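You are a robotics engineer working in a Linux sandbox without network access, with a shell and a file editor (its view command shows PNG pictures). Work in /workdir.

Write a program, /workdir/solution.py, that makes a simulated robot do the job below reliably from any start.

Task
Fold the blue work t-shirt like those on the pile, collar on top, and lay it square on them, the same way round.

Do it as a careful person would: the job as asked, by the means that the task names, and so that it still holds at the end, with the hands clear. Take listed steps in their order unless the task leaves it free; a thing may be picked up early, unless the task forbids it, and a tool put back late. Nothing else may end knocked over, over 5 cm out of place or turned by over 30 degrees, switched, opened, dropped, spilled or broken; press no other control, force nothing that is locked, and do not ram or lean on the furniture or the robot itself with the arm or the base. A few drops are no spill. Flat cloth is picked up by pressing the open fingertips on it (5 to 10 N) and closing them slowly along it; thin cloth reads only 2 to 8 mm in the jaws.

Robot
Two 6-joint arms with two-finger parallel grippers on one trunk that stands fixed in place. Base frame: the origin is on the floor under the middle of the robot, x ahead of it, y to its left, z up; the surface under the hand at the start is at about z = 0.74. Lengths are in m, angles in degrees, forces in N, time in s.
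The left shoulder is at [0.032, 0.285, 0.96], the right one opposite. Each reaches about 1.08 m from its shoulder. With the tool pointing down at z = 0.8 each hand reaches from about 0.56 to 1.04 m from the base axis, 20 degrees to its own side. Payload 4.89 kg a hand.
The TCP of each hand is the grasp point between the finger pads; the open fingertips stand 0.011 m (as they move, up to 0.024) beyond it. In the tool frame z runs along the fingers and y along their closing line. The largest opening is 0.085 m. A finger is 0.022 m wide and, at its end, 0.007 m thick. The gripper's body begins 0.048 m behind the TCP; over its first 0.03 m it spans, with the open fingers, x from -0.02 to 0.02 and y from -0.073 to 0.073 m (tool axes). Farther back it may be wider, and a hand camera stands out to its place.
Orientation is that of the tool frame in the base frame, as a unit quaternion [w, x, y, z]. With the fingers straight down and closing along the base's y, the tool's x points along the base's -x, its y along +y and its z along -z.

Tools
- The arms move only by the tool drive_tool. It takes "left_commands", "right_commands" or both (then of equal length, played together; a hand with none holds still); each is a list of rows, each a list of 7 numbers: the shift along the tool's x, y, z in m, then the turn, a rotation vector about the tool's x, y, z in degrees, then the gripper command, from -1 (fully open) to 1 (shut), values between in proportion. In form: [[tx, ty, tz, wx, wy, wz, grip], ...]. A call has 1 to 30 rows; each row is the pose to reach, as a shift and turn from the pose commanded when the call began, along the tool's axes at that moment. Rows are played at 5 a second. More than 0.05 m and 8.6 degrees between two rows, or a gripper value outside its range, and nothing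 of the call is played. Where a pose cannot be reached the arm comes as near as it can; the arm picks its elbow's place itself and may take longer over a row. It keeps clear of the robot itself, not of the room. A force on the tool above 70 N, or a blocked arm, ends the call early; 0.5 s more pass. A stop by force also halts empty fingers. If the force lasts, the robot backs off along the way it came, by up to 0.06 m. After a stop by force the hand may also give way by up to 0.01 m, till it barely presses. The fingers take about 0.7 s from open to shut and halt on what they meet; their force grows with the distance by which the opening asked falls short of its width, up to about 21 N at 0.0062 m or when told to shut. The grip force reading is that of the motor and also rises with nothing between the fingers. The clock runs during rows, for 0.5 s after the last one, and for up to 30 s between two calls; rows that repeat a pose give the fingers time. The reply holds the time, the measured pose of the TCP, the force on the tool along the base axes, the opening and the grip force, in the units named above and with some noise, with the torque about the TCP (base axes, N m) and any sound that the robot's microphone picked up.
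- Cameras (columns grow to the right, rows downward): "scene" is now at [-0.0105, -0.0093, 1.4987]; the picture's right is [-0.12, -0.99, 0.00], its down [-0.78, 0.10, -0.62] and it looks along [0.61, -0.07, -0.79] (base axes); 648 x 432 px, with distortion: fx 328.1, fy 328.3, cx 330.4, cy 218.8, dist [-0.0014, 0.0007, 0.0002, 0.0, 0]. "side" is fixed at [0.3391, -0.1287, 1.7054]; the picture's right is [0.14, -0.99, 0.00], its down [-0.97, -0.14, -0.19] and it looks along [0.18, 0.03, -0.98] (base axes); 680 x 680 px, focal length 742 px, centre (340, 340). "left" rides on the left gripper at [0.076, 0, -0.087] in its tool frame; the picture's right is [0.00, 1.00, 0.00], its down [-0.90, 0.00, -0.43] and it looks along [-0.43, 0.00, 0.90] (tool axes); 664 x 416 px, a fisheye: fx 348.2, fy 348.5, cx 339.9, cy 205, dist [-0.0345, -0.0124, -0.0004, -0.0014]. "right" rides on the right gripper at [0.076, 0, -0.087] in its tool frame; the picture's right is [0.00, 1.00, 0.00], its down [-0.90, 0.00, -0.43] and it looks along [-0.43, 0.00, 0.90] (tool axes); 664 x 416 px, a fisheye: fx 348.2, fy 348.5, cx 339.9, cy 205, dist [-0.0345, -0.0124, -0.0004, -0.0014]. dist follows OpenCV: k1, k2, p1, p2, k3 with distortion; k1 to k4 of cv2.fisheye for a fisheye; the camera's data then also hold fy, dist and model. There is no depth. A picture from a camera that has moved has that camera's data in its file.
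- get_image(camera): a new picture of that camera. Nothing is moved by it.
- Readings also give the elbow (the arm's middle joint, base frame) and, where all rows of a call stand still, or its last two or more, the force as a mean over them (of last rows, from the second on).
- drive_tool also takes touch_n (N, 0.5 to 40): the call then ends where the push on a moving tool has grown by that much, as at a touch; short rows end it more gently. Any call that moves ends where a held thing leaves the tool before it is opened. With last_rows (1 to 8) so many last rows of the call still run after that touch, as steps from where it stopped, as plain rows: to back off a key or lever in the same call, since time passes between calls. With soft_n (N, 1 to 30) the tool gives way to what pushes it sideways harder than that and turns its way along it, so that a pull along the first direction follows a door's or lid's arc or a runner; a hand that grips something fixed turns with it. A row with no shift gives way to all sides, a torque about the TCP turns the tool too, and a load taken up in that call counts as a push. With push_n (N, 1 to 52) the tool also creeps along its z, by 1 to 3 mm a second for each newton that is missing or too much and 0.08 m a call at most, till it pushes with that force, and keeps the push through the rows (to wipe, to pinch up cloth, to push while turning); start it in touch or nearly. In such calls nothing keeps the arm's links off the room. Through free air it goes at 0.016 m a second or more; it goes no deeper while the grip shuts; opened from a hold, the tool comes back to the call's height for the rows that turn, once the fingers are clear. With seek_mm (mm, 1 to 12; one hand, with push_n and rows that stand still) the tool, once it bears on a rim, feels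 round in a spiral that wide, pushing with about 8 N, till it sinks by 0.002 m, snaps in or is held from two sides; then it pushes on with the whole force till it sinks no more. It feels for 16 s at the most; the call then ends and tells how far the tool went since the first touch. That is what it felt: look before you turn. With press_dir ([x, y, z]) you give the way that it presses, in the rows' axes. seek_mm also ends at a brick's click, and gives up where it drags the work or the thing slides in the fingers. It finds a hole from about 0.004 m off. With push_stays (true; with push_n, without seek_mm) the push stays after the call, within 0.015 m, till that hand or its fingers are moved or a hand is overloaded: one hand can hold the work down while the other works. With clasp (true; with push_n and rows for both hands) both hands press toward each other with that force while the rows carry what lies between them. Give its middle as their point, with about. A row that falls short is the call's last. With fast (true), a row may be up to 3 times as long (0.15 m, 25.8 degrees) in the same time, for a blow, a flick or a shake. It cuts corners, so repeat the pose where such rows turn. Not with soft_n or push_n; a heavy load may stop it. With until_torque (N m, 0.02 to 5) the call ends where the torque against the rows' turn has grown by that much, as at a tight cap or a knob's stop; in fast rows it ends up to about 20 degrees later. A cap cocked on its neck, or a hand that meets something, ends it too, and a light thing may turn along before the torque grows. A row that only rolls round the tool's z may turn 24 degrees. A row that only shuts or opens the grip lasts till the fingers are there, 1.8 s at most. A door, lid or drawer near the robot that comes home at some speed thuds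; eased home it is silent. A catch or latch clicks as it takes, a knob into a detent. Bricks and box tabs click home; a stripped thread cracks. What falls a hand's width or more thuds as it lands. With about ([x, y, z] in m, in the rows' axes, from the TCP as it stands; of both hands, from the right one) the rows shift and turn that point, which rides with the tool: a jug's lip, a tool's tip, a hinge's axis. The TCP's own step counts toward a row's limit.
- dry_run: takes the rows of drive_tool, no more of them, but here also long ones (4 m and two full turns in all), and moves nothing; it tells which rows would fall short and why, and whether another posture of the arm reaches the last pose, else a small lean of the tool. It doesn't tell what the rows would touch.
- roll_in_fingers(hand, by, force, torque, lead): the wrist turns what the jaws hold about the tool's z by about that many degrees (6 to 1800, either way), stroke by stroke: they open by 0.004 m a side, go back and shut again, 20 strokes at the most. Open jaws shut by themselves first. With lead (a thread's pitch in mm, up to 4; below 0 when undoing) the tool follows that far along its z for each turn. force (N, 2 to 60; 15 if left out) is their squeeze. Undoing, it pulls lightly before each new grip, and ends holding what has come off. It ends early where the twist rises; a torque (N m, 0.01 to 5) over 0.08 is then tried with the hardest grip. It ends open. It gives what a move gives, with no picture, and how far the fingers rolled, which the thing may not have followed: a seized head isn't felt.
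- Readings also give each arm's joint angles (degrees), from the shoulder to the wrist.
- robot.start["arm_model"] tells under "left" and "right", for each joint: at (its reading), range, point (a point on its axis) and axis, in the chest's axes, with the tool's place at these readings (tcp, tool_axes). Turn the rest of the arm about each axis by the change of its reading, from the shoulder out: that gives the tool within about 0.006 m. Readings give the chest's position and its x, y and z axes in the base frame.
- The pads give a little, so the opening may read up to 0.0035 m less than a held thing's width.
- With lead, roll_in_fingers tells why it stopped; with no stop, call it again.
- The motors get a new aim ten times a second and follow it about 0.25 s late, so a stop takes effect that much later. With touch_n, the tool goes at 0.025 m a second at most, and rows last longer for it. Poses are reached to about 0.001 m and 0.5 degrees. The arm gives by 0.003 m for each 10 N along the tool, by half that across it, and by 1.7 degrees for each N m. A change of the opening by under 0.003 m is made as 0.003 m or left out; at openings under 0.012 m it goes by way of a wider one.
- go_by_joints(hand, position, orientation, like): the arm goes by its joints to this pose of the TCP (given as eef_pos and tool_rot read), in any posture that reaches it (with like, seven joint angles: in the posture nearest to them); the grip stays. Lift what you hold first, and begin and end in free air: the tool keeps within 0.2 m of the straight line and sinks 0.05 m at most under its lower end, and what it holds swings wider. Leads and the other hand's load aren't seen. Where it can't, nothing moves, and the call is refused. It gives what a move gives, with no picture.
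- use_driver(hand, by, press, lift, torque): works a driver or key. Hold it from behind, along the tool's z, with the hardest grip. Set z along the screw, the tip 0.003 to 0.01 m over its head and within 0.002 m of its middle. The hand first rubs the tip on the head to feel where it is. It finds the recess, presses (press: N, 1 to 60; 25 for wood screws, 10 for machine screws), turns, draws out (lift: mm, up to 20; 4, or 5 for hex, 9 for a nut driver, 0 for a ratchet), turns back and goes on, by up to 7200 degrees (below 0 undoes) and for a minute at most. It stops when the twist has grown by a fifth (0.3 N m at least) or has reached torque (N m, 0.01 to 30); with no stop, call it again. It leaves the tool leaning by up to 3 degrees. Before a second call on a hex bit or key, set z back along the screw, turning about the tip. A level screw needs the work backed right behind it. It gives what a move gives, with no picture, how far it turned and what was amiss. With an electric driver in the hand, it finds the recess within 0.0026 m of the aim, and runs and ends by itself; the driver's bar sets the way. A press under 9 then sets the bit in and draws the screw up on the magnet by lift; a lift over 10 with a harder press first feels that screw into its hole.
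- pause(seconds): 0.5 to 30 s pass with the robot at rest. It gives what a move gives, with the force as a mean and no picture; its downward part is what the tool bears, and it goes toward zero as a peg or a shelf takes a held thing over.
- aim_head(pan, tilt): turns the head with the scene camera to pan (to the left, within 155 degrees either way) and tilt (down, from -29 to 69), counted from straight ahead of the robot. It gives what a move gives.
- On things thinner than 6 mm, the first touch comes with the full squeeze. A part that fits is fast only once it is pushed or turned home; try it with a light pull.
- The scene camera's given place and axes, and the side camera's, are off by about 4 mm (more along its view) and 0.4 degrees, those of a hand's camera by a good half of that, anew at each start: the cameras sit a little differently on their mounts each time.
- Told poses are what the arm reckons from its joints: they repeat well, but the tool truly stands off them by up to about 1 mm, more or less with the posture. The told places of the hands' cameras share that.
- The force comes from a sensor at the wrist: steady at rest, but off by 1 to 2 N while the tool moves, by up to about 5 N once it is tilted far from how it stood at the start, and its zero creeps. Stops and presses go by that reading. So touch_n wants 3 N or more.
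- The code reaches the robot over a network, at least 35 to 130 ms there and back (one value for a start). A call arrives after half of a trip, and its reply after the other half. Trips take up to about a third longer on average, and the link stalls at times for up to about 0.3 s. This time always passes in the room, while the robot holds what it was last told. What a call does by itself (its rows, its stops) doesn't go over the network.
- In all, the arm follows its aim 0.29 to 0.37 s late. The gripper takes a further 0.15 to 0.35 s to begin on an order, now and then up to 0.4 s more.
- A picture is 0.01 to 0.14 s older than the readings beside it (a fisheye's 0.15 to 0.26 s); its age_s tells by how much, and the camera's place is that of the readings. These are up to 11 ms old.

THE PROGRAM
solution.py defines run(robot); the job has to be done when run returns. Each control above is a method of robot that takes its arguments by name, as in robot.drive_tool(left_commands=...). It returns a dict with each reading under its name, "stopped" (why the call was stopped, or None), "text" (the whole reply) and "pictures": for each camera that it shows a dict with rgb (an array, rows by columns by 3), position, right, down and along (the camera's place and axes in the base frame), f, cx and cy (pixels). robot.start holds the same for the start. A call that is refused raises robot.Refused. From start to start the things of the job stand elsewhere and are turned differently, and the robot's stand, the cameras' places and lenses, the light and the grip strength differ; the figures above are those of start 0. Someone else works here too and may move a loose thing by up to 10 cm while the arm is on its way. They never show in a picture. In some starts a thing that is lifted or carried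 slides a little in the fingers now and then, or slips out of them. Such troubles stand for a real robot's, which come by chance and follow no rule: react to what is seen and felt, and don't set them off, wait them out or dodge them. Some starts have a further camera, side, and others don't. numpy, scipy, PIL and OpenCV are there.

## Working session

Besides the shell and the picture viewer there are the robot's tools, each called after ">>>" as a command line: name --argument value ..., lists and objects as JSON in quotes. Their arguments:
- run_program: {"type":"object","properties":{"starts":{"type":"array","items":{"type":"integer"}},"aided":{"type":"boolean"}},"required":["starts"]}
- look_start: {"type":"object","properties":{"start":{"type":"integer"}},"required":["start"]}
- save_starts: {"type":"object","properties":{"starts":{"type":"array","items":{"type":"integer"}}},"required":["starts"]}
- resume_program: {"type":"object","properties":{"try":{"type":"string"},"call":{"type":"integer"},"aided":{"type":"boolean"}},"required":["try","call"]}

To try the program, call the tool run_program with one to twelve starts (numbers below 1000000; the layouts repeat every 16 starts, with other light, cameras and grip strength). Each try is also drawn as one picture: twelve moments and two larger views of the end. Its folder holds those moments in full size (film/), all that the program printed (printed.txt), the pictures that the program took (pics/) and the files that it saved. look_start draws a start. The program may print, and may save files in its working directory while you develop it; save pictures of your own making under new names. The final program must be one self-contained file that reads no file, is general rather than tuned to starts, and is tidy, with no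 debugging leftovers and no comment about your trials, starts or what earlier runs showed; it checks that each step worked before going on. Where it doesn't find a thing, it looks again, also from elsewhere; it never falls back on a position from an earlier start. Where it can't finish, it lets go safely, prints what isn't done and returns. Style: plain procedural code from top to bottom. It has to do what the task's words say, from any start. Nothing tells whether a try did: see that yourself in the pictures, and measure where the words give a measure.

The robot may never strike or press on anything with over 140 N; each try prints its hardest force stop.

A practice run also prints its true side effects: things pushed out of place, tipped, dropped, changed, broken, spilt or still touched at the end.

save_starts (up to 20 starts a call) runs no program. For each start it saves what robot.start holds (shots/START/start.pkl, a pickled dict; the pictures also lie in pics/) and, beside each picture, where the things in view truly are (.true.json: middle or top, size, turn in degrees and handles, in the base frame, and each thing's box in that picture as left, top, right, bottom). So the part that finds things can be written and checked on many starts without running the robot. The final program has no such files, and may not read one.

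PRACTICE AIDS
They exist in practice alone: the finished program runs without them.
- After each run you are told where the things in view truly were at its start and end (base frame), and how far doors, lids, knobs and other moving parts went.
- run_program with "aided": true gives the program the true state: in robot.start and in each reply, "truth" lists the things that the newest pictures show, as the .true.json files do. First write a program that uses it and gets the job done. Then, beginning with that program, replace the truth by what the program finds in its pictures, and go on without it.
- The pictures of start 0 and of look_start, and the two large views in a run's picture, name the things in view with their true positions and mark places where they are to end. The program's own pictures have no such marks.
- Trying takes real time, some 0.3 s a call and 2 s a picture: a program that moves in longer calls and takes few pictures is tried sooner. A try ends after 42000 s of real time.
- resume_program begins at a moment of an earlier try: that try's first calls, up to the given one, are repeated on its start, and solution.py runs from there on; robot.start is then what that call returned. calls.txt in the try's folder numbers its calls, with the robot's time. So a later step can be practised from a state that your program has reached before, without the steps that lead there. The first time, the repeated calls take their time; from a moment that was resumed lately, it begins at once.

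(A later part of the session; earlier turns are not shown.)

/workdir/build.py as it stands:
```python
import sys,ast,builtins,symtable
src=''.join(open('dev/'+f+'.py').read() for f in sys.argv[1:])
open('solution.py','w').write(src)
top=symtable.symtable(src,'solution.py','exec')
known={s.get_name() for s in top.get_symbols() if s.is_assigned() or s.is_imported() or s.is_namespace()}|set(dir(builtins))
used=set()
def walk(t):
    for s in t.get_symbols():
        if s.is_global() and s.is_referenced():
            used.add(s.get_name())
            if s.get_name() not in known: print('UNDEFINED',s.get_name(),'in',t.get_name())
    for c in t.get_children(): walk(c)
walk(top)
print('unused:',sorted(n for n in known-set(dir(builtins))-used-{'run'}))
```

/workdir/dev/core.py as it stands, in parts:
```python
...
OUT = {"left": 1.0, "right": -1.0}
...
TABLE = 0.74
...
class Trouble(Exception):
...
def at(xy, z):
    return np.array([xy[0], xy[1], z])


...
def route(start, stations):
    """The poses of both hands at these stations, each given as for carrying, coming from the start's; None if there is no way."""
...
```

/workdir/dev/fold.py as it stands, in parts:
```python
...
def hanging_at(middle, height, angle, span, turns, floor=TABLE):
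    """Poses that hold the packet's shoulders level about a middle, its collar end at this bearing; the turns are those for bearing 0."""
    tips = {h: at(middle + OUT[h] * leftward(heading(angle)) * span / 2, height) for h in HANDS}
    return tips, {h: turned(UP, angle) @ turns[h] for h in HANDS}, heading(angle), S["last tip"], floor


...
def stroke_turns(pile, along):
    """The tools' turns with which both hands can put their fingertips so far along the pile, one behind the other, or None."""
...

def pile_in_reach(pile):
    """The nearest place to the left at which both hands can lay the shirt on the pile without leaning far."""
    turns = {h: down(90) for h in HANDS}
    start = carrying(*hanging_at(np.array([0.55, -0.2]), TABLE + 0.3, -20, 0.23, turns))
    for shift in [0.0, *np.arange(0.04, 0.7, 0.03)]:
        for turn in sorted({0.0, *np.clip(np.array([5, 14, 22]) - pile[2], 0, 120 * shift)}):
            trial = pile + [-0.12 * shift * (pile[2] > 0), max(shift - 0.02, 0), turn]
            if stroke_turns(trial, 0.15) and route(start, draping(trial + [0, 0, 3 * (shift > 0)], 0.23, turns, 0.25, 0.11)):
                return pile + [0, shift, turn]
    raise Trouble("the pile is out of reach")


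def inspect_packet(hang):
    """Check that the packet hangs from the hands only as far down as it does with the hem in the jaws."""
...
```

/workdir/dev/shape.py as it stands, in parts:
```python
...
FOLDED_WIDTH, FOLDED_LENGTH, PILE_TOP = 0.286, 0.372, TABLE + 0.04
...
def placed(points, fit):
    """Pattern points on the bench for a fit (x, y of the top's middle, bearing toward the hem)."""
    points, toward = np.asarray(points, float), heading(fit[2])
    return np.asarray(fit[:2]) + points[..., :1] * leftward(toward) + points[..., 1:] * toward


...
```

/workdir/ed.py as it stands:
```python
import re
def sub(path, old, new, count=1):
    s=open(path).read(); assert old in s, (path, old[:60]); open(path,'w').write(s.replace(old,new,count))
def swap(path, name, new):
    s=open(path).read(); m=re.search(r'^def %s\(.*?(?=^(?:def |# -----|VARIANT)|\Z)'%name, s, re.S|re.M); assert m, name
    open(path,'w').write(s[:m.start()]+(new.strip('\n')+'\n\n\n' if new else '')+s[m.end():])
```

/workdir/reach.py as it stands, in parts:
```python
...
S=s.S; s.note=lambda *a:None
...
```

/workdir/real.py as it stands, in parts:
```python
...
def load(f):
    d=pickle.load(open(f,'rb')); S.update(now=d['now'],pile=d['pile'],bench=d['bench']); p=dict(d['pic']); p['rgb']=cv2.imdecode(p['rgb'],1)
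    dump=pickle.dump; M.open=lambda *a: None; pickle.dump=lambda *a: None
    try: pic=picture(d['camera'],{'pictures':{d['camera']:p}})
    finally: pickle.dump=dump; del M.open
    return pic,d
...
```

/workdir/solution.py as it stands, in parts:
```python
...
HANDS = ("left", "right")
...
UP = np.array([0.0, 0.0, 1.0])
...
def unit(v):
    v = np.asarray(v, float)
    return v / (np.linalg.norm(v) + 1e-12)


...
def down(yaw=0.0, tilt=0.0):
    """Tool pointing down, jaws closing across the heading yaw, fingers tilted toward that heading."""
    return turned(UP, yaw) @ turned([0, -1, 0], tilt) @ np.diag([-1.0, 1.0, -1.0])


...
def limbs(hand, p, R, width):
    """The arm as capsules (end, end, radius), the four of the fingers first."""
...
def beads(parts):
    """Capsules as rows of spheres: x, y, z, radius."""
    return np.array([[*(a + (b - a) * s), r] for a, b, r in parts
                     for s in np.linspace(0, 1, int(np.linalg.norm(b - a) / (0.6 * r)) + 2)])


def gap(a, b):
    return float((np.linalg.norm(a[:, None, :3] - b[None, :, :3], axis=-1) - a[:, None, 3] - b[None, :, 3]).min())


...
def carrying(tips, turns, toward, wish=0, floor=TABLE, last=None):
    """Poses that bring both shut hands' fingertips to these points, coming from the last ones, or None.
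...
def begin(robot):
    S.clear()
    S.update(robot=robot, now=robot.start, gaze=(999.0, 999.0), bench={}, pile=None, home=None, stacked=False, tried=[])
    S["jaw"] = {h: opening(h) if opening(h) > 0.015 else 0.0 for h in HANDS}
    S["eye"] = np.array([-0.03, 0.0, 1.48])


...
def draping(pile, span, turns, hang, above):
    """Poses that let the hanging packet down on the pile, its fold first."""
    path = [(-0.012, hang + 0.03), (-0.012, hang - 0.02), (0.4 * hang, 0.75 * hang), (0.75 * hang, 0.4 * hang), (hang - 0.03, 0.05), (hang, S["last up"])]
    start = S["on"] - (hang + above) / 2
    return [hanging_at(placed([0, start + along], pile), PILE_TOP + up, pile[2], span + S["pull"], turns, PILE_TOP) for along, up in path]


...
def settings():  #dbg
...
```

```bash
cd /workdir && cat dev/spread.py
```

```text
# ---------------------------------------------------------------- opening the shirt up

AHEAD = {"left": 0.0, "right": 0.0}


def hanging(hands):
    """How far the shirt hangs below the hands; None where they have lost it."""
    top = np.mean([pose(h)[0] for h in hands], 0)
    pic = head_picture(top - UP * 0.3)
    ys = [pose(h)[0][1] for h in hands]
    y, depth = np.meshgrid(np.arange(min(ys) - 0.13, max(ys) + 0.13, 0.004), np.arange(0.0, top[2] - TABLE + 0.05, 0.004))
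    sheet = np.stack([0 * y + top[0], y, top[2] - depth], -1)
    cloth, seen, tone = lookup(pic, sheet)
    sight = sheet - pic["position"]
    behind = pic["position"] + sight * (TABLE - pic["position"][2]) / np.minimum(sight[..., 2:], -0.01)
    found = blobs(cloth & ~on_pile(behind[..., :2]), 300)
    if not found or not all(holds(h) for h in hands):
        return None
    note("hanging", float(depth[found[0]].max()), print_on(found[0], seen, tone).sum(), max(ys) - min(ys))  #dbg
    return float(depth[found[0]].max())


def first_grip():
    """Take a pointed lobe of the heap."""
    shirt, seen, _ = see_shirt(S["shirt"])
    for hand in (S["first"], OTHER[S["first"]]):
        R = leaned(hand, at(S["shirt"] - [0.08, 0], TABLE + 0.3), down(), 20)
        if R is not None:
            move({hand: [(at(S["shirt"] - [0.08, 0], TABLE + 0.3), R, 0.085)], OTHER[hand]: [park(OTHER[hand])]}, step=0.08, rest=1)
            close = shirt_in(picture(hand))
            if close[0] is not None and (close[0] & shirt).sum() > 0.6 * shirt.sum():
                shirt, seen = close[:2]
            break
    edge = outline(shirt)
    bend, blind = bends(edge), grown(~seen, 4)
    middle = box_of(edge)[0]
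    tips = [k for k in np.flatnonzero(bend >= ndimage.maximum_filter1d(bend, 11, mode="wrap")) if not blind[cell_of(edge[k])]]
    tips.sort(key=lambda k: abs(wrap(bearing(edge[k] - middle) + 130)) + max(0, 60 - bend[k]))
    note("tips", [(round(bearing(edge[k] - middle)), round(bend[k])) for k in tips])  #dbg
    for k in tips:
        inward = leftward(unit(edge[(k + 6) % len(edge)] - edge[k - 6]))
        if any(np.linalg.norm(edge[k] - p) < 0.03 for p in S["tried"]):
            continue
        for hand in (S["first"], OTHER[S["first"]]):
            if grasps(hand, edge[k], bearing(inward), 90):
                if np.linalg.norm(pose(OTHER[hand])[0] - park(OTHER[hand])[0]) > 0.05:
                    withdraw([OTHER[hand]])
                S["tried"].append(edge[k])
                return take_hold({hand: (edge[k], inward, 0.02 if bend[k] > 40 else 0)})
    S["tried"] = []
    return False


def second_grip(hand):
    """Let the shirt hang from one hand, trail its lowest tip on the bench and take that; returns the length between."""
    free, side = OTHER[hand], OUT[hand]
    x, y = max(S["bench"]["front"] + 0.14, 0.55), min(work_y(0.6), 0.22) + 0.08 * (hand == "right")
    p = pose(hand)[0]
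    let_go([free])
    move({hand: [spot(hand, at(p, max(p[2], 1.0))), spot(hand, [x, y + 0.1 * side, 1.3]), spot(hand, [x, y + 0.1 * side, 1.56])],
          free: [spot(free, at(pose(free)[0], 1.05)), park(free), park(free)]}, step=0.08, rest=2)
    depth = hanging([hand])
    if depth is None:
        return None
    S["shirt"], way = np.array([x, y]), [spot(hand, [x, y - 0.03 * side, TABLE + depth + 0.04])]
    for aside, lower in ((0.3, 0.22), (0.36, 0.36)):
        move({hand: way + [spot(hand, [x, y + aside * side, TABLE + max(depth - lower, 0.15)])]}, step=0.06)
        way = []
        cloth = lookup(head_picture([x, y, TABLE]), level(GRID, TABLE + 0.004))[0]
        found = blobs(cloth & on_bench(GRID) & (np.abs(GRID[..., 0] - x) < 0.2), 0.002 / CELL ** 2)
        if found and take_hold({free: (farthest(GRID[np.any(found, 0)], np.array([0, -side])), np.array([0, side]), ANY_TIP)}):
            S["newer"] = free
            return min(depth - 0.08, np.linalg.norm(pose("left")[0] - pose("right")[0]) + 0.15)
        withdraw([free])
    return None


def lift_and_stretch(span, yaws, drop, known=False):
    """Raise both hands before the head, the right one lower by drop, and draw them apart till the cloth between them is taut.

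    Where the length between them is known, the force on them tells how far that is; else they feel for it."""
    x, y = max(S["bench"]["front"] + 0.14, 0.5), min(work_y(span), 0.3)
    z = {h: 1.4 + OUT[h] * drop / 2 for h in HANDS}
    ends = {h: spot(h, [x, y + OUT[h] * 0.42, z[h]], yaws[h]) for h in HANDS}
    starts = {h: pose(h)[0] for h in HANDS}
    goals = {h: np.array([x, y + OUT[h] * span / 2, z[h]]) for h in HANDS}
    middle = {h: spot(h, at((starts[h] + goals[h]) / 2, max(1.1, max(p[2] for p in starts.values()))),
                      yaws[h] + wrap(yaw_of(pose(h)[1]) - yaws[h]) / 2) for h in HANDS}
    lean = {h: max((ends[h][1], spot(h, goals[h], yaws[h])[1]), key=lambda R: R[2, 2]) for h in HANDS}
    move({h: [middle[h], (goals[h], lean[h])] for h in HANDS}, step=0.07, rest=3 if known else 1)
    if not both_hold():
        return False
    if known:
        tension = (S["now"]["right_wrist_force"][1] - S["now"]["left_wrist_force"][1]) / 2
        wider = np.clip((2.6 - tension) / 50, 0, 0.04)
        move({h: [(goals[h] + [0, OUT[h] * wider / 2, 0], lean[h])] for h in HANDS}, step=0.01)
    else:
        move({h: [(ends[h][0], lean[h])] for h in HANDS}, step=0.02, touch_n=S["taut"])
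    return both_hold()


def lay_start():
    return max(S["bench"]["front"] - 0.08, 0.27)


def farthest_reach(y, height, yaws):
    """How far ahead both hands can hold the cloth at these places along the bench."""
    x = S["bench"]["back"] - 0.08
    while x > 0.6 and any(leaned(h, [x, y[h], TABLE + height], down(yaws[h]), 60) is None for h in HANDS):
        x -= 0.01
    return x


def lay_end(depth):
    """Lower the lower part of the hanging shirt on the bench and trail it some way, so that its end lies open."""
    span = pose("left")[0][1] - pose("right")[0][1] - 0.015
    middle = work_y(max(span + 0.06, 0.66))
    y = {h: middle + OUT[h] * span / 2 for h in HANDS}
    x0, end = lay_start(), max(S["bench"]["front"] + 0.09, 0.42)
    x1 = min(farthest_reach(y, 0.25, AHEAD), end + depth - 0.05)
    height = float(np.clip(1.15 * depth - 0.92 * (x1 - end), 0.07, 0.4))
    stations = np.linspace([x0, depth + 0.03], [x1, height], 4)
    move({h: [spot(h, [x, y[h], TABLE + up]) for x, up in stations] for h in HANDS}, step=0.06)
    S["shirt"] = np.array([end + 0.15, middle])


def hem_corners(shirt, seen, depth):
    """The two corners of the laid shirt's near end, if that is straight and wide enough to be the hem.

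    The side below the newer hold lies open; the other may be tucked under, which will do for the left one."""
    points = GRID[shirt]
    points = points[points[:, 0] < points[:, 0].min() + 0.17]
    left, right = (farthest(points, heading(a), 0.004) for a in (135, -135))
    along, width = unit(right - left), np.linalg.norm(right - left)
    edge = (outline(shirt) - left) @ np.array([along, leftward(along)]).T
    edge = edge[(edge[:, 0] > 0.03) & (edge[:, 0] < width - 0.03) & (edge[:, 1] < 0.1)]
    if len(edge) < 10 or not 0.31 < width < 0.51 or depth < 0.46:
        return None
    rough = np.abs(edge[:, 1] - np.polyval(np.polyfit(*edge.T, 2), edge[:, 0])).max()
    note("hem?", width, rough, np.abs(edge[:, 1]).max(), along, S["newer"], grown(~seen, 4)[cell_of(left)])  #dbg
    if rough > 0.013 or np.abs(edge[:, 1]).max() > 0.056 or abs(along[0]) > 0.34:
        return None
    if width < 0.43 and grown(~seen, 4)[cell_of(left)]:
        return right - along * min(width + 0.05, 0.43), right
    return (left, right) if width > 0.43 or (S["newer"] == "right" and depth > 0.51) else None


def next_grip(shirt, hem):
    """Take the near end of the laid shirt: both corners where it is the hem, else its tip; returns the length held."""
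    tip = farthest(GRID[shirt], heading(180))
    choices = [{h: (tip, heading(0), ANY_TIP)} for h in (OTHER[S["newer"]], S["newer"])]
    if hem:
        choices.insert(0, {h: (corner, heading(-45 * OUT[h]), 0.06) for h, corner in zip(HANDS, hem)})
    topview("hem" if hem else "tip", S["dbgpic"], hem or [tip])  #dbg
    targets = next((c for c in choices if grasp_turns(c, 90)), None)
    if targets is None or not take_hold(targets):
        withdraw([h for h in HANDS if not holds(h)] or [S["newer"]])
        return None
    S["newer"] = next(iter(targets))
    line = pose("left")[0] - pose("right")[0]
    return np.hypot(line[1], abs(line[0]) + abs(line[2])) - (0.0 if len(targets) == 2 else 0.07)


def hem_to_side(shirt):
    """With the shirt laid collar first from its hem, move the left hand to the shoulder below the right."""
    edge = outline(shirt)
    peak = farthest(edge, heading(-168), 0.002)
    shoulder = edge[(np.abs(np.linalg.norm(edge - peak, axis=1) - 0.085) + (edge[:, 1] > peak[1])).argmin()]
    topview("collar", S["dbgpic"], [peak, shoulder])  #dbg
    if shoulder[0] - peak[0] > 0.07 or not 0.07 < peak[1] - pose("right")[0][1] < 0.26:
        note("no shoulder", peak, shoulder)  #dbg
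        return False
    x = max(pose("right")[0][0] - 0.13, shoulder[0] + 0.27)
    move({h: [spot(h, [x, pose(h)[0][1] - 0.01 * OUT[h], TABLE + 0.08])] for h in HANDS}, step=0.06)
    let_go(["left"])
    move({"right": [spot("right", pose("right")[0] + [-0.02, -0.1, 0.03])],
          "left": [spot("left", pose("left")[0] + [-0.06, 0, 0.08])]}, step=0.06)
    return take_hold({"left": (shoulder, leftward(unit(shoulder - peak)), 0)}, 60)


def find_side():
    """Pass the shirt from hold to hold till the right hand has a corner of the hem and the left the shoulder of that side."""
    span = hem = None
    while time_left():
        S["lays"] += 1  #dbg
        if span is None or not both_hold():
            if not any(holds(h) for h in HANDS) and not first_grip():
                withdraw(HANDS)
                continue
            hem, span = None, second_grip("left" if holds("left") else "right")
        depth = span and lift_and_stretch(span, AHEAD, 0.0) and hanging(HANDS)
        span = None
        if not depth:
            continue
        width = pose("left")[0][1] - pose("right")[0][1]
        by_hem = hem and depth > 0.55 and 0.3 < width < 0.53
        lay_end(depth)
        shirt, seen, _ = see_shirt(S["shirt"])
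        hem = hem_corners(shirt, seen, depth)
        if (by_hem or not hem and depth > 0.66 and 0.39 < width < 0.53) and both_hold() and hem_to_side(shirt):
            return
        if both_hold():
            span = next_grip(shirt, hem)
    raise Trouble("the shirt could not be opened up")


def lay_side(depth, yaws, beyond):
    """Lay the shirt that hangs by a side with its collar to the left, that side folded over on top; returns its fit.

    The right hand holds the hem so far beyond the side's fold. The shirt is trailed a little toward its
    collar, which keeps the free corner of the hem from curling."""
    span = np.linalg.norm(fingertips("left") - fingertips("right")) - 0.002
    drop = fingertips("left")[2] - fingertips("right")[2]
    top = max(S["room"] + LENGTH, min(0.3, S["bench"]["left"] - 0.08))
    y, x0 = {"left": top - 0.03, "right": top - 0.03 - span}, lay_start()
    fold = max(x0 + S["drag"], S["bench"]["front"] + 0.03) + PATTERN[:, 0].max() + FOLDED_WIDTH / 2
    fold = min(fold, farthest_reach(y, 0.035, yaws) - beyond / 2)
    ways = {}
    for h, extra in (("left", 0.0), ("right", beyond)):
        first, last = [x0, y[h] - 0.14 * (fold - x0), depth + 0.03 + OUT[h] * drop / 2], [fold + extra - 0.012, y[h] - OUT[h] * 0.002, 0.04]
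        path = [*np.linspace(first, last, 4), [fold, y[h] - OUT[h] * 0.006, max(0.7 * extra, 0.02)], [fold - extra, y[h] - OUT[h] * 0.011, 0.012]]
        ways[h] = [spot(h, np.add(p, [0, 0, TABLE + 0.012]), yaws[h]) for p in path]
        ways[h] = [(p - R[:, 2] * fingertip(0.0) - 0.012 * UP, R) for p, R in ways[h]]
    move({h: way[:4] for h, way in ways.items()}, step=0.06)
    move({h: way[4:] for h, way in ways.items()}, step=0.03)
    S["shirt"] = np.array([fold - FOLDED_WIDTH / 2, top - LENGTH / 2])
    return np.array([fold - FOLDED_WIDTH / 2, top, -90.0])


def inspect_side(guess):
    """Let go and look at a shirt laid with its collar to the left.

    Returns its fit, the near corner of the hem, the near sleeve's tip, the far fold, whether the print shows,
    and how far its outline and its far fold are from what they should be, 1 being what will just do."""
    pics = look_along(guess, {"left": [-0.08, 0.19], "right": [-0.08, 0.78]}, 0.085)
    top, seen, tone = shirt_in(pics["left"])
    bottom = shirt_in(pics["right"])[0]
    if top is None or bottom is None:
        raise Trouble("the shirt did not come to lie open")
    fit, error = match_collar(top, seen, guess, (-0.2, 0.06))
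    corner, tip = farthest(GRID[bottom], heading(guess[2] - 45), 0.004), farthest(GRID[top], heading(guess[2] - 95), 0.004)
    face_up = (print_on(top, seen, tone) & (np.linalg.norm(GRID - placed([0, 0.19], fit), axis=-1) < 0.11)).sum() > 30
    fit[2] = bearing(corner - fit[:2]) + np.degrees(np.arctan2(HALF_BODY, LENGTH))
    inward = heading(fit[2] + 90)
    far = np.concatenate([edge_scan(pics[h], placed(between([0.05, a], [0.05, b], 16), fit), inward) for h, a, b in (("left", 0.07, 0.3), ("right", 0.52, 0.65))])
    faults = np.array([(error - 0.0025) / 0.0012, (np.linalg.norm(corner - fit[:2]) - np.hypot(HALF_BODY, LENGTH)) / 0.03,
                       np.linalg.norm(tip - placed(PATTERN[5] * [-1, 1], fit)) / 0.045, wrap(fit[2] - guess[2]) / 10,
                       np.abs((far - fit[:2]) @ inward - FOLDED_WIDTH / 2).max(initial=0) / S["far tol"]])
    faults[0] = max(faults[0], 0)
    note("far", (far[::3] - fit[:2]) @ inward)  #dbg
    note("side", fit, "guess", guess, "faults", faults, "face", face_up, error)  #dbg
    topview("rough" if np.abs(faults).max() > 1 else "front" if face_up else "flat", pics["left"], [corner, tip], [placed(both_halves(PATTERN), fit)], other=pics["right"])  #dbg
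    return fit, corner, tip, far, face_up, np.abs(faults[:4]).max(), faults[4]


def spread_out():
    """Bring the shirt to lie flat, print down, collar to the left and the far side folded in.

    Lifting it by the near side and laying it again turns it over and smooths it. From where it lies flat
    with the print up, it is lifted by the line of that side's fold."""
    flap = HALF_BODY - 0.012 - FOLDED_WIDTH / 2
    while True:
        find_side()
        span, beyond = LENGTH - 0.06, flap
        yaws = {"left": np.clip(wrap(yaw_of(pose("left")[1]) - 90), -150, 90), "right": S["first yaw"]}
        for _ in range(6):
            depth = lift_and_stretch(span, yaws, S["drop"] - beyond, True) and hanging(HANDS)
            if not depth:
                break
            fit, corner, tip, far, face_up, fault, uneven = inspect_side(lay_side(depth, yaws, beyond))
            if not face_up and not beyond and max(fault, uneven) < 1:
                return fit, corner, tip, edge_line(far, heading(fit[2]))
            if S["now"]["time_s"] > S["until"] + 60: raise Trouble("no time")  #dbg
            if fault > 2.3:
                withdraw(HANDS)
                take_hold({"left": (tip, heading(0), ANY_TIP)})
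                break
            beyond = 0.0 if face_up and fault < 1 else flap
            hem = (corner, heading(fit[2] + 135), 0.04) if beyond else (placed([-FOLDED_WIDTH / 2, LENGTH], fit), -heading(fit[2]), 0)
            if not take_hold({"left": (placed([-FOLDED_WIDTH / 2 - 0.005, top_edge(FOLDED_WIDTH / 2)], fit), heading(fit[2] - 20), 0), "right": hem}, 45):
                break
            span = np.linalg.norm(fingertips("left") - fingertips("right"))
            yaws = {h: yaw_of(pose(h)[1]) for h in HANDS}
```

```bash
cd /workdir && export OMP_NUM_THREADS=1 OPENBLAS_NUM_THREADS=1 && cat reach.py && cat > t30.py <<'E'
import sys,time,pickle,numpy as np
import solution as s
from solution import *
s.note=lambda *a:None
class R: start=pickle.load(open('shots/0/start.pkl','rb'))
begin(R); settings()
S['bench']={'front':0.21,'back':1.0,'left':0.8}
turns = {h: down(90) for h in HANDS}
for shift in (0,0.04,0.08,0.12,0.16,0.2,0.25,0.3,0.35):
  for turn in (0,-10,10):
    pile=np.array([0.42,-0.468+shift,7.+turn]); S['pile']=pile
    out=[]
    for st in draping(pile,0.235,turns,0.222,0.135)[:3]:
        p=carrying(*st)
        if p is None: out.append('X'); continue
        tips=st[0]; side=unit(tips['left']-tips['right']); mid=(tips['left']+tips['right'])/2
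        cl=np.array([[*(mid+a*side-d*UP),0.02] for a in np.linspace(-0.145,0.145,10) for d in np.linspace(0,0.22,8)])
        g=min(gap(cl,beads(limbs(h,*p[h],0.03)[8:])) for h in HANDS)
        out.append(' '.join(str(p[h][1][:2,2].round(1)) for h in HANDS)+f' g={g:.3f}')
    print(shift,turn,' | '.join(out))
E
python3 t30.py
```

```text
import sys,time,pickle,numpy as np
import solution as s
S=s.S; s.note=lambda *a:None
P={0:(0.542,-0.512,-89),1:(0.465,-0.241,-71),2:(0.532,-0.461,-87),3:(0.775,-0.39,-92),4:(0.82,-0.407,-74),5:(0.538,-0.479,-95),6:(0.538,-0.295,-103),7:(0.562,-0.878,-107),8:(0.42,-0.468,-83),9:(0.607,-0.564,-104),10:(0.64,-0.262,-100),11:(0.626,-0.464,-73),12:(0.743,-0.481,-77),13:(0.592,-0.432,-77),14:(0.727,-0.581,-73),15:(0.574,-0.375,-77)}
F=[.26,.2,.25,.55,.5,.21,.26,.31,.21,.36,.3,.31,.4,.25,.4,.25]
class R: start=pickle.load(open('shots/0/start.pkl','rb'))
s.begin(R); s.settings()
for k,p in P.items():
    S['bench']={'front':F[k],'back':F[k]+0.79,'left':0.8}; pile=np.array([p[0],p[1],p[2]+90.]); t=time.time()
    g=s.pile_in_reach(pile); T=s.stroke_turns(g,0.137)
    print(k,(g-pile).round(2),[T[h][:,2].round(2).tolist() for h in T] if T else None,round(time.time()-t,1))
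0 0 [-0.4 -0.4] [-0.4 -0.4] g=-0.027 | X | [-0.2 -0. ] [-0.2 -0. ] g=0.031
0 -10 [-0.5 -0.3] [-0.3 -0.5] g=-0.022 | X | [-0.2  0. ] [-0.2  0. ] g=0.048
0 10 [-0.6 -0.2] [-0.5 -0.1] g=-0.031 | [-0.8 -0.3] [-0.5 -0.5] g=-0.006 | [-0.3 -0.1] [-0.2 -0.1] g=0.024
0.04 0 [-0.6 -0.2] [-0.2 -0.5] g=-0.034 | [ 0.6 -0.3] [ 0.5 -0.1] g=-0.077 | [-0.2 -0. ] [-0.2 -0. ] g=0.037
0.04 -10 [-0.6  0. ] [-0.2 -0.5] g=-0.019 | [-0.  -0.2] [ 0.6 -0. ] g=-0.059 | [-0.2  0. ] [-0.2  0. ] g=0.057
0.04 10 [-0.7 -0.2] [-0.3 -0.5] g=-0.030 | X | [-0.2 -0.1] [-0.2 -0.1] g=0.023
0.08 0 [-0.6 -0.1] [-0.4 -0.4] g=-0.023 | [ 0.1 -0.8] [0.6 0.1] g=-0.056 | [-0.2 -0. ] [-0.2 -0. ] g=0.052
0.08 -10 [-0.2  0. ] [ 0.6 -0. ] g=-0.022 | [-0.2  0. ] [ 0.6 -0. ] g=-0.019 | [-0.2  0. ] [-0.2  0. ] g=0.068
0.08 10 [-0.6 -0.4] [-0.3 -0.5] g=-0.032 | X | [-0.2 -0.1] [-0.2 -0.1] g=0.032
0.12 0 [-0.1 -0.2] [-0.4 -0.4] g=0.002 | [-0.1 -0.4] [0.6 0.1] g=-0.056 | [-0.2 -0. ] [-0.2 -0. ] g=0.070
0.12 -10 [-0.2  0. ] [-0.2  0. ] g=-0.054 | [-0.2 -0.3] [-0.2  0.2] g=-0.070 | [-0.2  0. ] [-0.2  0. ] g=0.082
0.12 10 [-0.4 -0.3] [-0.3 -0.5] g=-0.023 | [-0.8 -0.3] [-0.1 -0.7] g=0.002 | [-0.2 -0.1] [-0.2 -0.1] g=0.051
0.16 0 [-0.2 -0. ] [-0.2 -0. ] g=-0.044 | [-0.6 -0.1] [0. 0.] g=-0.066 | [-0.2 -0. ] [-0.2 -0. ] g=0.091
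0.16 -10 [-0.2  0. ] [-0.2  0. ] g=-0.035 | [-0.2  0. ] [-0.2  0. ] g=-0.035 | [-0.2  0. ] [-0.2  0. ] g=0.099
0.16 10 [-0.5 -0.1] [-0.2 -0.4] g=-0.009 | [-0.7 -0.2] [ 0.1 -0.7] g=0.026 | [-0.2 -0.1] [-0.2 -0.1] g=0.076
0.2 0 [-0.2 -0. ] [-0.2 -0. ] g=-0.017 | [-0.2 -0. ] [-0.2 -0. ] g=-0.017 | [-0.2 -0. ] [-0.2 -0. ] g=0.114
0.2 -10 [-0.2  0. ] [-0.2  0. ] g=-0.007 | [-0.2  0. ] [-0.2  0. ] g=-0.007 | [-0.2  0. ] [-0.2  0. ] g=0.118
0.2 10 [-0.3 -0.1] [-0.2 -0.1] g=-0.029 | [-0.3 -0.3] [ 0.  -0.5] g=0.042 | [-0.2 -0.1] [-0.2 -0.1] g=0.103
0.25 0 [-0.2 -0. ] [-0.2 -0. ] g=0.023 | [-0.2 -0. ] [-0.2 -0. ] g=0.023 | [-0.2 -0. ] [-0.2 -0. ] g=0.145
0.25 -10 [-0.2  0. ] [-0.2  0. ] g=0.034 | [-0.2  0. ] [-0.2  0. ] g=0.034 | [-0.2  0. ] [-0.2  0. ] g=0.144
0.25 10 [-0.2 -0.1] [-0.2 -0.1] g=0.010 | [-0.2 -0.1] [-0.2 -0.1] g=0.010 | [-0.2 -0.1] [-0.2 -0.1] g=0.139
0.3 0 [-0.2 -0. ] [-0.2 -0. ] g=0.067 | [-0.2 -0. ] [-0.2 -0. ] g=0.067 | [-0.2 -0. ] [-0.2 -0. ] g=0.177
0.3 -10 [-0.2  0. ] [-0.2  0. ] g=0.070 | [-0.2  0. ] [-0.2  0. ] g=0.070 | [-0.2  0. ] [-0.2  0. ] g=0.166
0.3 10 [-0.2 -0.1] [-0.2 -0.1] g=0.056 | [-0.2 -0.1] [-0.2 -0.1] g=0.056 | [-0.2 -0.1] [-0.2 -0.1] g=0.177
0.35 0 [-0.2 -0. ] [-0.2 -0. ] g=0.108 | [-0.2 -0. ] [-0.2 -0. ] g=0.108 | [-0.2 -0. ] [-0.2 -0. ] g=0.201
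0.35 -10 [-0.2  0. ] [-0.2  0. ] g=0.102 | [-0.2  0. ] [-0.2  0. ] g=0.102 | [-0.2  0. ] [-0.2  0. ] g=0.188
0.35 10 [-0.2 -0.1] [-0.2 -0.1] g=0.102 | [-0.2 -0.1] [-0.2 -0.1] g=0.102 | [-0.2 -0.1] [-0.2 -0.1] g=0.199
```

```bash
cd /workdir && export OMP_NUM_THREADS=1 OPENBLAS_NUM_THREADS=1 && cat > /tmp/e.py <<'E'
from ed import sub, swap
swap('dev/fold.py','pile_in_reach','''def pile_in_reach(pile):
    """The nearest place to the left at which both hands can lay the shirt on the pile without brushing it against the arms."""
    turns = {h: down(90) for h in HANDS}
    start = carrying(*hanging_at(np.array([0.55, -0.2]), TABLE + 0.3, -20, 0.23, turns))
    for shift in [0.0, *np.arange(0.04, 0.7, 0.03)]:
        for turn in sorted({0.0, *np.clip(np.array([5, 14, 22]) - pile[2], 0, 120 * shift)}):
            trial = pile + [-0.12 * shift * (pile[2] > 0), max(shift - 0.02, 0), turn]
            ways = stroke_turns(trial, 0.15) and route(start, draping(trial + [0, 0, 3 * (shift > 0)], 0.235, turns, 0.25, 0.12))
            packet = beads([(*(at(placed([a, -0.2], trial), PILE_TOP + up) for a in (-0.14, 0.14)), 0.02) for up in (0.1, 0.2)])
            if ways and all(gap(packet, beads(limbs(h, *ways[h][1], 0.03)[8:])) > 0 for h in HANDS):
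                return pile + [0, shift, turn]
    raise Trouble("the pile is out of reach")
''')
E
PYTHONPATH=. python3 /tmp/e.py && python3 build.py core shape survey grip spread fold exp res && python3 reach.py
```

```text
unused: ['TIME_LIMIT']
0 [0.   0.04 0.  ] [[0.01, -0.57, -0.82], [0.0, 0.0, -1.0]] 0.4
1 [0. 0. 0.] [[0.0, 0.0, -1.0], [0.0, 0.0, -1.0]] 0.5
2 [0. 0. 0.] [[0.02, -0.42, -0.91], [0.0, 0.0, -1.0]] 0.4
3 [ 0.    0.13 15.6 ] [[0.12, -0.49, -0.87], [0.0, 0.0, -1.0]] 0.6
4 [0.  0.1 6. ] [[0.26, -0.66, -0.71], [0.19, -0.46, -0.87]] 0.5
5 [0.   0.04 0.  ] [[-0.05, -0.57, -0.82], [0.0, 0.0, -1.0]] 0.5
6 [0. 0. 0.] [[-0.02, -0.08, -1.0], [0.0, 0.0, -1.0]] 0.4
7 [ 0.   0.4 22. ] [[0.05, -0.57, -0.82], [0.0, 0.0, -1.0]] 2.0
8 [0.   0.13 0.  ] [[0.0, 0.0, -1.0], [0.0, 0.0, -1.0]] 5.7
9 [ 0.    0.16 19.  ] [[0.04, -0.42, -0.91], [0.0, 0.0, -1.0]] 0.5
10 [0. 0. 0.] [[-0.09, -0.49, -0.87], [0.0, 0.0, -1.0]] 0.4
11 [0. 0. 0.] [[0.15, -0.48, -0.87], [0.0, 0.0, -1.0]] 0.5
12 [0.  0.1 9. ] [[0.21, -0.53, -0.82], [0.0, 0.0, -1.0]] 0.5
13 [0. 0. 0.] [[0.08, -0.33, -0.94], [0.0, 0.0, -1.0]] 0.4
14 [0.   0.16 5.  ] [[0.24, -0.6, -0.77], [0.0, 0.0, -1.0]] 0.6
15 [0. 0. 0.] [[0.02, -0.08, -1.0], [0.0, 0.0, -1.0]] 0.4
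```

```bash
cd /workdir && export OMP_NUM_THREADS=1 OPENBLAS_NUM_THREADS=1 && cat > /tmp/e.py <<'E'
from ed import sub, swap
swap('dev/fold.py','pile_in_reach','''def hangs_free(pile):
    """Whether the packet keeps clear of the robot's shoulders where it hangs over the pile's near end."""
    packet = beads([(*(at(placed([a, -0.2], pile), PILE_TOP + up) for a in (-0.14, 0.14)), 0.02) for up in (0.1, 0.2)])
    arms = [limbs(h, at(placed([0.12 * OUT[h], -0.15], pile), PILE_TOP + 0.23), down(pile[2] + 90), 0.0) for h in HANDS]
    return all(gap(packet, beads(arm[-3:])) > 0 for arm in arms)


def pile_in_reach(pile):
    """The nearest place to the left at which both hands can lay the shirt on the pile without leaning far."""
    turns = {h: down(90) for h in HANDS}
    start = carrying(*hanging_at(np.array([0.55, -0.2]), TABLE + 0.3, -20, 0.23, turns))
    for shift in [0.0, *np.arange(0.04, 0.7, 0.03)]:
        for turn in sorted({0.0, *np.clip(np.array([5, 14, 22]) - pile[2], 0, 120 * shift)}):
            trial = pile + [-0.12 * shift * (pile[2] > 0), max(shift - 0.02, 0), turn]
            if hangs_free(trial) and stroke_turns(trial, 0.15) and route(start, draping(trial + [0, 0, 3 * (shift > 0)], 0.235, turns, 0.25, 0.12)):
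                return pile + [0, shift, turn]
    raise Trouble("the pile is out of reach")
''')
E
PYTHONPATH=. python3 /tmp/e.py && python3 build.py core shape survey grip spread fold exp res && python3 reach.py
```

```text
unused: ['TIME_LIMIT']
0 [0.   0.04 0.  ] [[0.01, -0.57, -0.82], [0.0, 0.0, -1.0]] 0.4
1 [0. 0. 0.] [[0.0, 0.0, -1.0], [0.0, 0.0, -1.0]] 0.4
2 [0. 0. 0.] [[0.02, -0.42, -0.91], [0.0, 0.0, -1.0]] 0.4
3 [ 0.    0.13 15.6 ] [[0.12, -0.49, -0.87], [0.0, 0.0, -1.0]] 0.5
4 [0.  0.1 6. ] [[0.26, -0.66, -0.71], [0.19, -0.46, -0.87]] 0.4
5 [0.   0.04 0.  ] [[-0.05, -0.57, -0.82], [0.0, 0.0, -1.0]] 0.4
6 [0. 0. 0.] [[-0.02, -0.08, -1.0], [0.0, 0.0, -1.0]] 0.4
7 [ 0.   0.4 22. ] [[0.05, -0.57, -0.82], [0.0, 0.0, -1.0]] 1.8
8 [0.   0.31 0.  ] [[0.0, 0.0, -1.0], [0.0, 0.0, -1.0]] 0.4
9 [ 0.    0.16 19.  ] [[0.04, -0.42, -0.91], [0.0, 0.0, -1.0]] 0.5
10 [0. 0. 0.] [[-0.09, -0.49, -0.87], [0.0, 0.0, -1.0]] 0.4
11 [0. 0. 0.] [[0.15, -0.48, -0.87], [0.0, 0.0, -1.0]] 0.4
12 [0.  0.1 9. ] [[0.21, -0.53, -0.82], [0.0, 0.0, -1.0]] 0.5
13 [0. 0. 0.] [[0.08, -0.33, -0.94], [0.0, 0.0, -1.0]] 0.4
14 [0.   0.16 5.  ] [[0.24, -0.6, -0.77], [0.0, 0.0, -1.0]] 0.5
15 [0. 0. 0.] [[0.02, -0.08, -1.0], [0.0, 0.0, -1.0]] 0.4
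```

```bash
cd /workdir/sim && export OMP_NUM_THREADS=1 OPENBLAS_NUM_THREADS=1 && (timeout 500 python3 r5.py 8 7 2>&1 | tail -8)
```

```text
8 t=130 real=41 [] ['packet hang 0.226 [0.17, 0.172, 0.172, 0.17, 0.17, 0.17, 0.172, 0.172, 0.17', 'sweep 0.035 left [-0.04 -0.35 -0.94] [-0.04 -0.35 -0.94] right [-0.09 -0.01', 'TROUBLE the shirt does not lie square on the pile']
7 t=132 real=44 [] ['packet hang 0.226 [0.146, 0.15, 0.152, 0.154, 0.152, 0.154, 0.16, 0.162, 0.', 'sweep 0.035 left [-0.05 -0.35 -0.94] [ 0.12 -0.33 -0.94] right [-0.09 -0.01', 'TROUBLE the shirt does not lie square on the pile']
```

>>> run_program --starts '[48,49,51,52,53,55,56,57,58,60,62,63]' --aided true

```text
start 48: the program ran to its end; ended at 453 s after 266 calls; force stops 0; side effects: none; picture: runs/031_start48/film.png
truly, at the start (base frame, m): blue work t-shirt middle [0.54, -0.075, 0.781], its own corners (two of the hem, then the upper outer ends) [[0.399, -0.052, 0.742], [0.538, -0.057, 0.741], [0.467, -0.164, 0.743], [0.46, -0.007, 0.741]], the middle of its top edge [0.68, -0.062, 0.749], 13% lying open; folded blue work t-shirt middle [0.542, -0.512, 0.769], turned -89.0 degrees; folded blue work t-shirt middle [0.559, -0.508, 0.749], turned -92.0 degrees
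truly, at the end (base frame, m): blue work t-shirt middle [0.665, 0.012, 0.781], its own corners (two of the hem, then the upper outer ends) [[0.668, -0.004, 0.85], [0.754, 0.015, 0.778], [0.724, 0.041, 0.741], [0.626, 0.012, 0.745]], the middle of its top edge [0.775, -0.063, 0.753], 12% lying open; folded blue work t-shirt middle [0.542, -0.512, 0.769], turned -89.0 degrees; folded blue work t-shirt middle [0.559, -0.508, 0.749], turned -92.0 degrees
Trouble: the shirt could not be opened up
Not done: the shirt does not lie neatly folded on the pile.

start 49: the program ran to its end; ended at 494 s after 300 calls; force stops 0; side effects: none; picture: runs/031_start49/film.png
truly, at the start (base frame, m): blue work t-shirt middle [0.529, 0.131, 0.781], its own corners (two of the hem, then the upper outer ends) [[0.387, 0.14, 0.742], [0.525, 0.149, 0.741], [0.466, 0.035, 0.743], [0.443, 0.19, 0.741]], the middle of its top edge [0.667, 0.158, 0.749], 13% lying open; folded blue work t-shirt middle [0.465, -0.241, 0.769], turned -71.0 degrees; folded blue work t-shirt middle [0.476, -0.234, 0.749], turned -74.0 degrees
truly, at the end (base frame, m): blue work t-shirt middle [0.446, -0.251, 0.791], its own corners (two of the hem, then the upper outer ends) [[0.538, -0.168, 0.786], [0.59, -0.279, 0.789], [0.469, -0.185, 0.787], [0.529, -0.281, 0.8]], the middle of its top edge [0.626, -0.215, 0.79], 29% lying open; folded blue work t-shirt middle [0.465, -0.241, 0.769], turned -71.0 degrees; folded blue work t-shirt middle [0.476, -0.234, 0.749], turned -74.0 degrees
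The shirt lies folded on the pile.

start 51: the program ran to its end; ended at 505 s after 296 calls; force stops 0; side effects: none; picture: runs/031_start51/film.png
truly, at the start (base frame, m): blue work t-shirt middle [0.806, 0.199, 0.781], its own corners (two of the hem, then the upper outer ends) [[0.672, 0.247, 0.742], [0.807, 0.218, 0.741], [0.718, 0.125, 0.743], [0.74, 0.28, 0.741]], the middle of its top edge [0.946, 0.186, 0.749], 13% lying open
truly, at the end (base frame, m): blue work t-shirt middle [0.839, 0.315, 0.745], its own corners (two of the hem, then the upper outer ends) [[0.892, -0.043, 0.757], [0.654, -0.044, 0.742], [0.529, 0.474, 0.727], [0.858, 0.454, 0.75]], the middle of its top edge [0.872, 0.627, 0.742], 73% lying open; folded blue work t-shirt middle [0.772, -0.385, 0.769], turned -92.0 degrees
Trouble: the near side could not be taken
Trouble: no time
Not done: the shirt does not lie neatly folded on the pile.

start 52: the program ran to its end; ended at 499 s after 306 calls; force stops 0; side effects: none; picture: runs/031_start52/film.png
truly, at the start (base frame, m): blue work t-shirt middle [0.699, 0.151, 0.781], its own corners (two of the hem, then the upper outer ends) [[0.567, 0.204, 0.742], [0.701, 0.17, 0.741], [0.608, 0.08, 0.743], [0.635, 0.235, 0.741]], the middle of its top edge [0.839, 0.133, 0.749], 13% lying open
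truly, at the end (base frame, m): blue work t-shirt middle [0.829, -0.414, 0.792], its own corners (two of the hem, then the upper outer ends) [[0.914, -0.338, 0.785], [0.947, -0.433, 0.792], [0.842, -0.351, 0.789], [0.908, -0.436, 0.8]], the middle of its top edge [1.002, -0.378, 0.798], 28% lying open
Trouble: the collar does not lie over that of the shirt below
Not done: the shirt does not lie neatly folded on the pile.

start 53: the program ran to its end; ended at 460 s after 280 calls; force stops 0; side effects: none; picture: runs/031_start53/film.png
truly, at the start (base frame, m): blue work t-shirt middle [0.486, 0.077, 0.781], its own corners (two of the hem, then the upper outer ends) [[0.345, 0.098, 0.742], [0.483, 0.095, 0.741], [0.414, -0.013, 0.743], [0.405, 0.144, 0.741]], the middle of its top edge [0.626, 0.091, 0.749], 13% lying open; folded blue work t-shirt middle [0.538, -0.479, 0.769], turned -95.0 degrees; folded blue work t-shirt middle [0.554, -0.482, 0.749], turned -98.0 degrees
truly, at the end (base frame, m): blue work t-shirt middle [0.698, 0.014, 0.781], its own corners (two of the hem, then the upper outer ends) [[0.695, -0.042, 0.745], [0.591, -0.06, 0.744], [0.664, 0.082, 0.741], [0.634, 0.011, 0.837]], the middle of its top edge [0.611, 0.015, 0.777], 14% lying open; folded blue work t-shirt middle [0.539, -0.473, 0.769], turned -94.0 degrees; folded blue work t-shirt middle [0.556, -0.473, 0.749], turned -96.0 degrees
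Trouble: the collar does not lie over that of the shirt below
Trouble: the shirt could not be opened up
Not done: the shirt does not lie neatly folded on the pile.

start 55: the program ran to its end; ended at 441 s after 254 calls; force stops 1, the hardest at 82 N; side effects: none; picture: runs/031_start55/film.png
truly, at the start (base frame, m): blue work t-shirt middle [0.563, -0.425, 0.781], its own corners (two of the hem, then the upper outer ends) [[0.421, -0.411, 0.742], [0.559, -0.407, 0.741], [0.495, -0.518, 0.743], [0.478, -0.362, 0.741]], the middle of its top edge [0.701, -0.404, 0.749], 13% lying open
truly, at the end (base frame, m): blue work t-shirt middle [0.687, 0.009, 0.788], its own corners (two of the hem, then the upper outer ends) [[0.652, -0.04, 0.748], [0.66, 0.096, 0.743], [0.65, -0.033, 0.834], [0.648, -0.016, 0.75]], the middle of its top edge [0.58, -0.07, 0.772], 13% lying open
Trouble: the collar does not lie open on top
Trouble: the shirt could not be opened up
Not done: the shirt does not lie neatly folded on the pile.

start 56: the program ran to its end; ended at 311 s after 176 calls; force stops 0; side effects: none; picture: runs/031_start56/film.png
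truly, at the start (base frame, m): blue work t-shirt middle [0.531, 0.072, 0.781], its own corners (two of the hem, then the upper outer ends) [[0.391, 0.048, 0.742], [0.523, 0.089, 0.741], [0.491, -0.036, 0.743], [0.433, 0.11, 0.741]], the middle of its top edge [0.66, 0.129, 0.749], 13% lying open; folded blue work t-shirt middle [0.42, -0.468, 0.769], turned -83.0 degrees; folded blue work t-shirt middle [0.434, -0.455, 0.749], turned -86.0 degrees
truly, at the end (base frame, m): blue work t-shirt middle [0.672, 0.041, 0.779], its own corners (two of the hem, then the upper outer ends) [[0.719, 0.152, 0.746], [0.773, 0.166, 0.742], [0.707, -0.056, 0.756], [0.623, 0.107, 0.741]], the middle of its top edge [0.59, 0.029, 0.82], 16% lying open; folded blue work t-shirt middle [0.42, -0.468, 0.769], turned -83.0 degrees; folded blue work t-shirt middle [0.434, -0.455, 0.749], turned -86.0 degrees
Trouble: a place is out of reach
Trouble: a place is out of reach
Trouble: a place is out of reach
Trouble: a place is out of reach
Trouble: a place is out of reach
Trouble: a place is out of reach
Not done: the shirt does not lie neatly folded on the pile.

start 57: the program ran to its end; ended at 458 s after 284 calls; force stops 0; side effects: none; picture: runs/031_start57/film.png
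truly, at the start (base frame, m): blue work t-shirt middle [0.567, -0.054, 0.781], its own corners (two of the hem, then the upper outer ends) [[0.425, -0.042, 0.742], [0.563, -0.036, 0.741], [0.501, -0.148, 0.743], [0.482, 0.007, 0.741]], the middle of its top edge [0.706, -0.03, 0.749], 13% lying open; folded blue work t-shirt middle [0.607, -0.564, 0.769], turned -104.0 degrees; folded blue work t-shirt middle [0.622, -0.558, 0.749], turned -107.0 degrees
truly, at the end (base frame, m): blue work t-shirt middle [0.682, 0.017, 0.778], its own corners (two of the hem, then the upper outer ends) [[0.627, -0.011, 0.828], [0.651, 0.086, 0.756], [0.616, -0.108, 0.741], [0.793, 0.066, 0.741]], the middle of its top edge [0.638, 0.132, 0.742], 16% lying open; folded blue work t-shirt middle [0.612, -0.565, 0.769], turned -99.0 degrees; folded blue work t-shirt middle [0.632, -0.554, 0.749], turned -100.0 degrees
Trouble: the collar does not lie open on top
Trouble: the shirt could not be opened up
Not done: the shirt does not lie neatly folded on the pile.

start 58: the program ran to its end; ended at 454 s after 267 calls; force stops 0; side effects: none; picture: runs/031_start58/film.png
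truly, at the start (base frame, m): blue work t-shirt middle [0.629, 0.141, 0.781], its own corners (two of the hem, then the upper outer ends) [[0.488, 0.122, 0.742], [0.622, 0.158, 0.741], [0.585, 0.035, 0.743], [0.533, 0.182, 0.741]], the middle of its top edge [0.759, 0.194, 0.749], 13% lying open; folded blue work t-shirt middle [0.64, -0.262, 0.769], turned -100.0 degrees; folded blue work t-shirt middle [0.655, -0.261, 0.749], turned -103.0 degrees
truly, at the end (base frame, m): blue work t-shirt middle [0.7, 0.283, 0.782], its own corners (two of the hem, then the upper outer ends) [[0.651, 0.209, 0.751], [0.575, 0.186, 0.747], [0.766, 0.349, 0.741], [0.61, 0.265, 0.773]], the middle of its top edge [0.621, 0.288, 0.784], 15% lying open; folded blue work t-shirt middle [0.64, -0.262, 0.769], turned -100.0 degrees; folded blue work t-shirt middle [0.655, -0.261, 0.749], turned -103.0 degrees
Trouble: the shirt could not be opened up
Not done: the shirt does not lie neatly folded on the pile.

start 60: the program ran to its end; ended at 455 s after 266 calls; force stops 0; side effects: none; picture: runs/031_start60/film.png
truly, at the start (base frame, m): blue work t-shirt middle [0.705, 0.064, 0.781], its own corners (two of the hem, then the upper outer ends) [[0.566, 0.029, 0.742], [0.695, 0.08, 0.741], [0.672, -0.047, 0.743], [0.604, 0.095, 0.741]], the middle of its top edge [0.829, 0.13, 0.749], 13% lying open; folded blue work t-shirt middle [0.744, -0.481, 0.769], turned -77.0 degrees; folded blue work t-shirt middle [0.756, -0.468, 0.749], turned -80.0 degrees
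truly, at the end (base frame, m): blue work t-shirt middle [0.699, 0.07, 0.786], its own corners (two of the hem, then the upper outer ends) [[0.656, -0.021, 0.742], [0.736, -0.005, 0.742], [0.629, 0.005, 0.795], [0.733, 0.194, 0.742]], the middle of its top edge [0.621, 0.069, 0.762], 12% lying open; folded blue work t-shirt middle [0.75, -0.476, 0.769], turned -73.0 degrees
Trouble: the collar does not lie over that of the shirt below
Trouble: the shirt could not be opened up
Not done: the shirt does not lie neatly folded on the pile.

start 62: the program ran to its end; ended at 439 s after 267 calls; force stops 0; side effects: none; picture: runs/031_start62/film.png
truly, at the start (base frame, m): blue work t-shirt middle [0.704, -0.128, 0.781], its own corners (two of the hem, then the upper outer ends) [[0.561, -0.127, 0.742], [0.698, -0.11, 0.741], [0.645, -0.227, 0.743], [0.614, -0.073, 0.741]], the middle of its top edge [0.84, -0.094, 0.749], 13% lying open
truly, at the end (base frame, m): blue work t-shirt middle [0.693, -0.011, 0.779], its own corners (two of the hem, then the upper outer ends) [[0.548, -0.019, 0.742], [0.627, 0.034, 0.835], [0.67, 0.033, 0.747], [0.791, -0.056, 0.741]], the middle of its top edge [0.65, 0.029, 0.742], 15% lying open
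Trouble: the collar does not lie over that of the shirt below
Trouble: the shirt could not be opened up
Not done: the shirt does not lie neatly folded on the pile.

start 63: the program ran to its end; ended at 321 s after 201 calls; force stops 0; side effects: none; picture: runs/031_start63/film.png
truly, at the start (base frame, m): blue work t-shirt middle [0.524, 0.122, 0.781], its own corners (two of the hem, then the upper outer ends) [[0.39, 0.17, 0.742], [0.525, 0.141, 0.741], [0.436, 0.048, 0.743], [0.458, 0.203, 0.741]], the middle of its top edge [0.664, 0.109, 0.749], 13% lying open; folded blue work t-shirt middle [0.574, -0.375, 0.769], turned -77.0 degrees; folded blue work t-shirt middle [0.587, -0.362, 0.749], turned -80.0 degrees
truly, at the end (base frame, m): blue work t-shirt middle [0.555, -0.373, 0.792], its own corners (two of the hem, then the upper outer ends) [[0.663, -0.297, 0.79], [0.706, -0.414, 0.784], [0.568, -0.313, 0.787], [0.637, -0.401, 0.789]], the middle of its top edge [0.726, -0.35, 0.797], 28% lying open; folded blue work t-shirt middle [0.574, -0.375, 0.769], turned -77.0 degrees; folded blue work t-shirt middle [0.587, -0.362, 0.749], turned -80.0 degrees
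The shirt lies folded on the pile.
```

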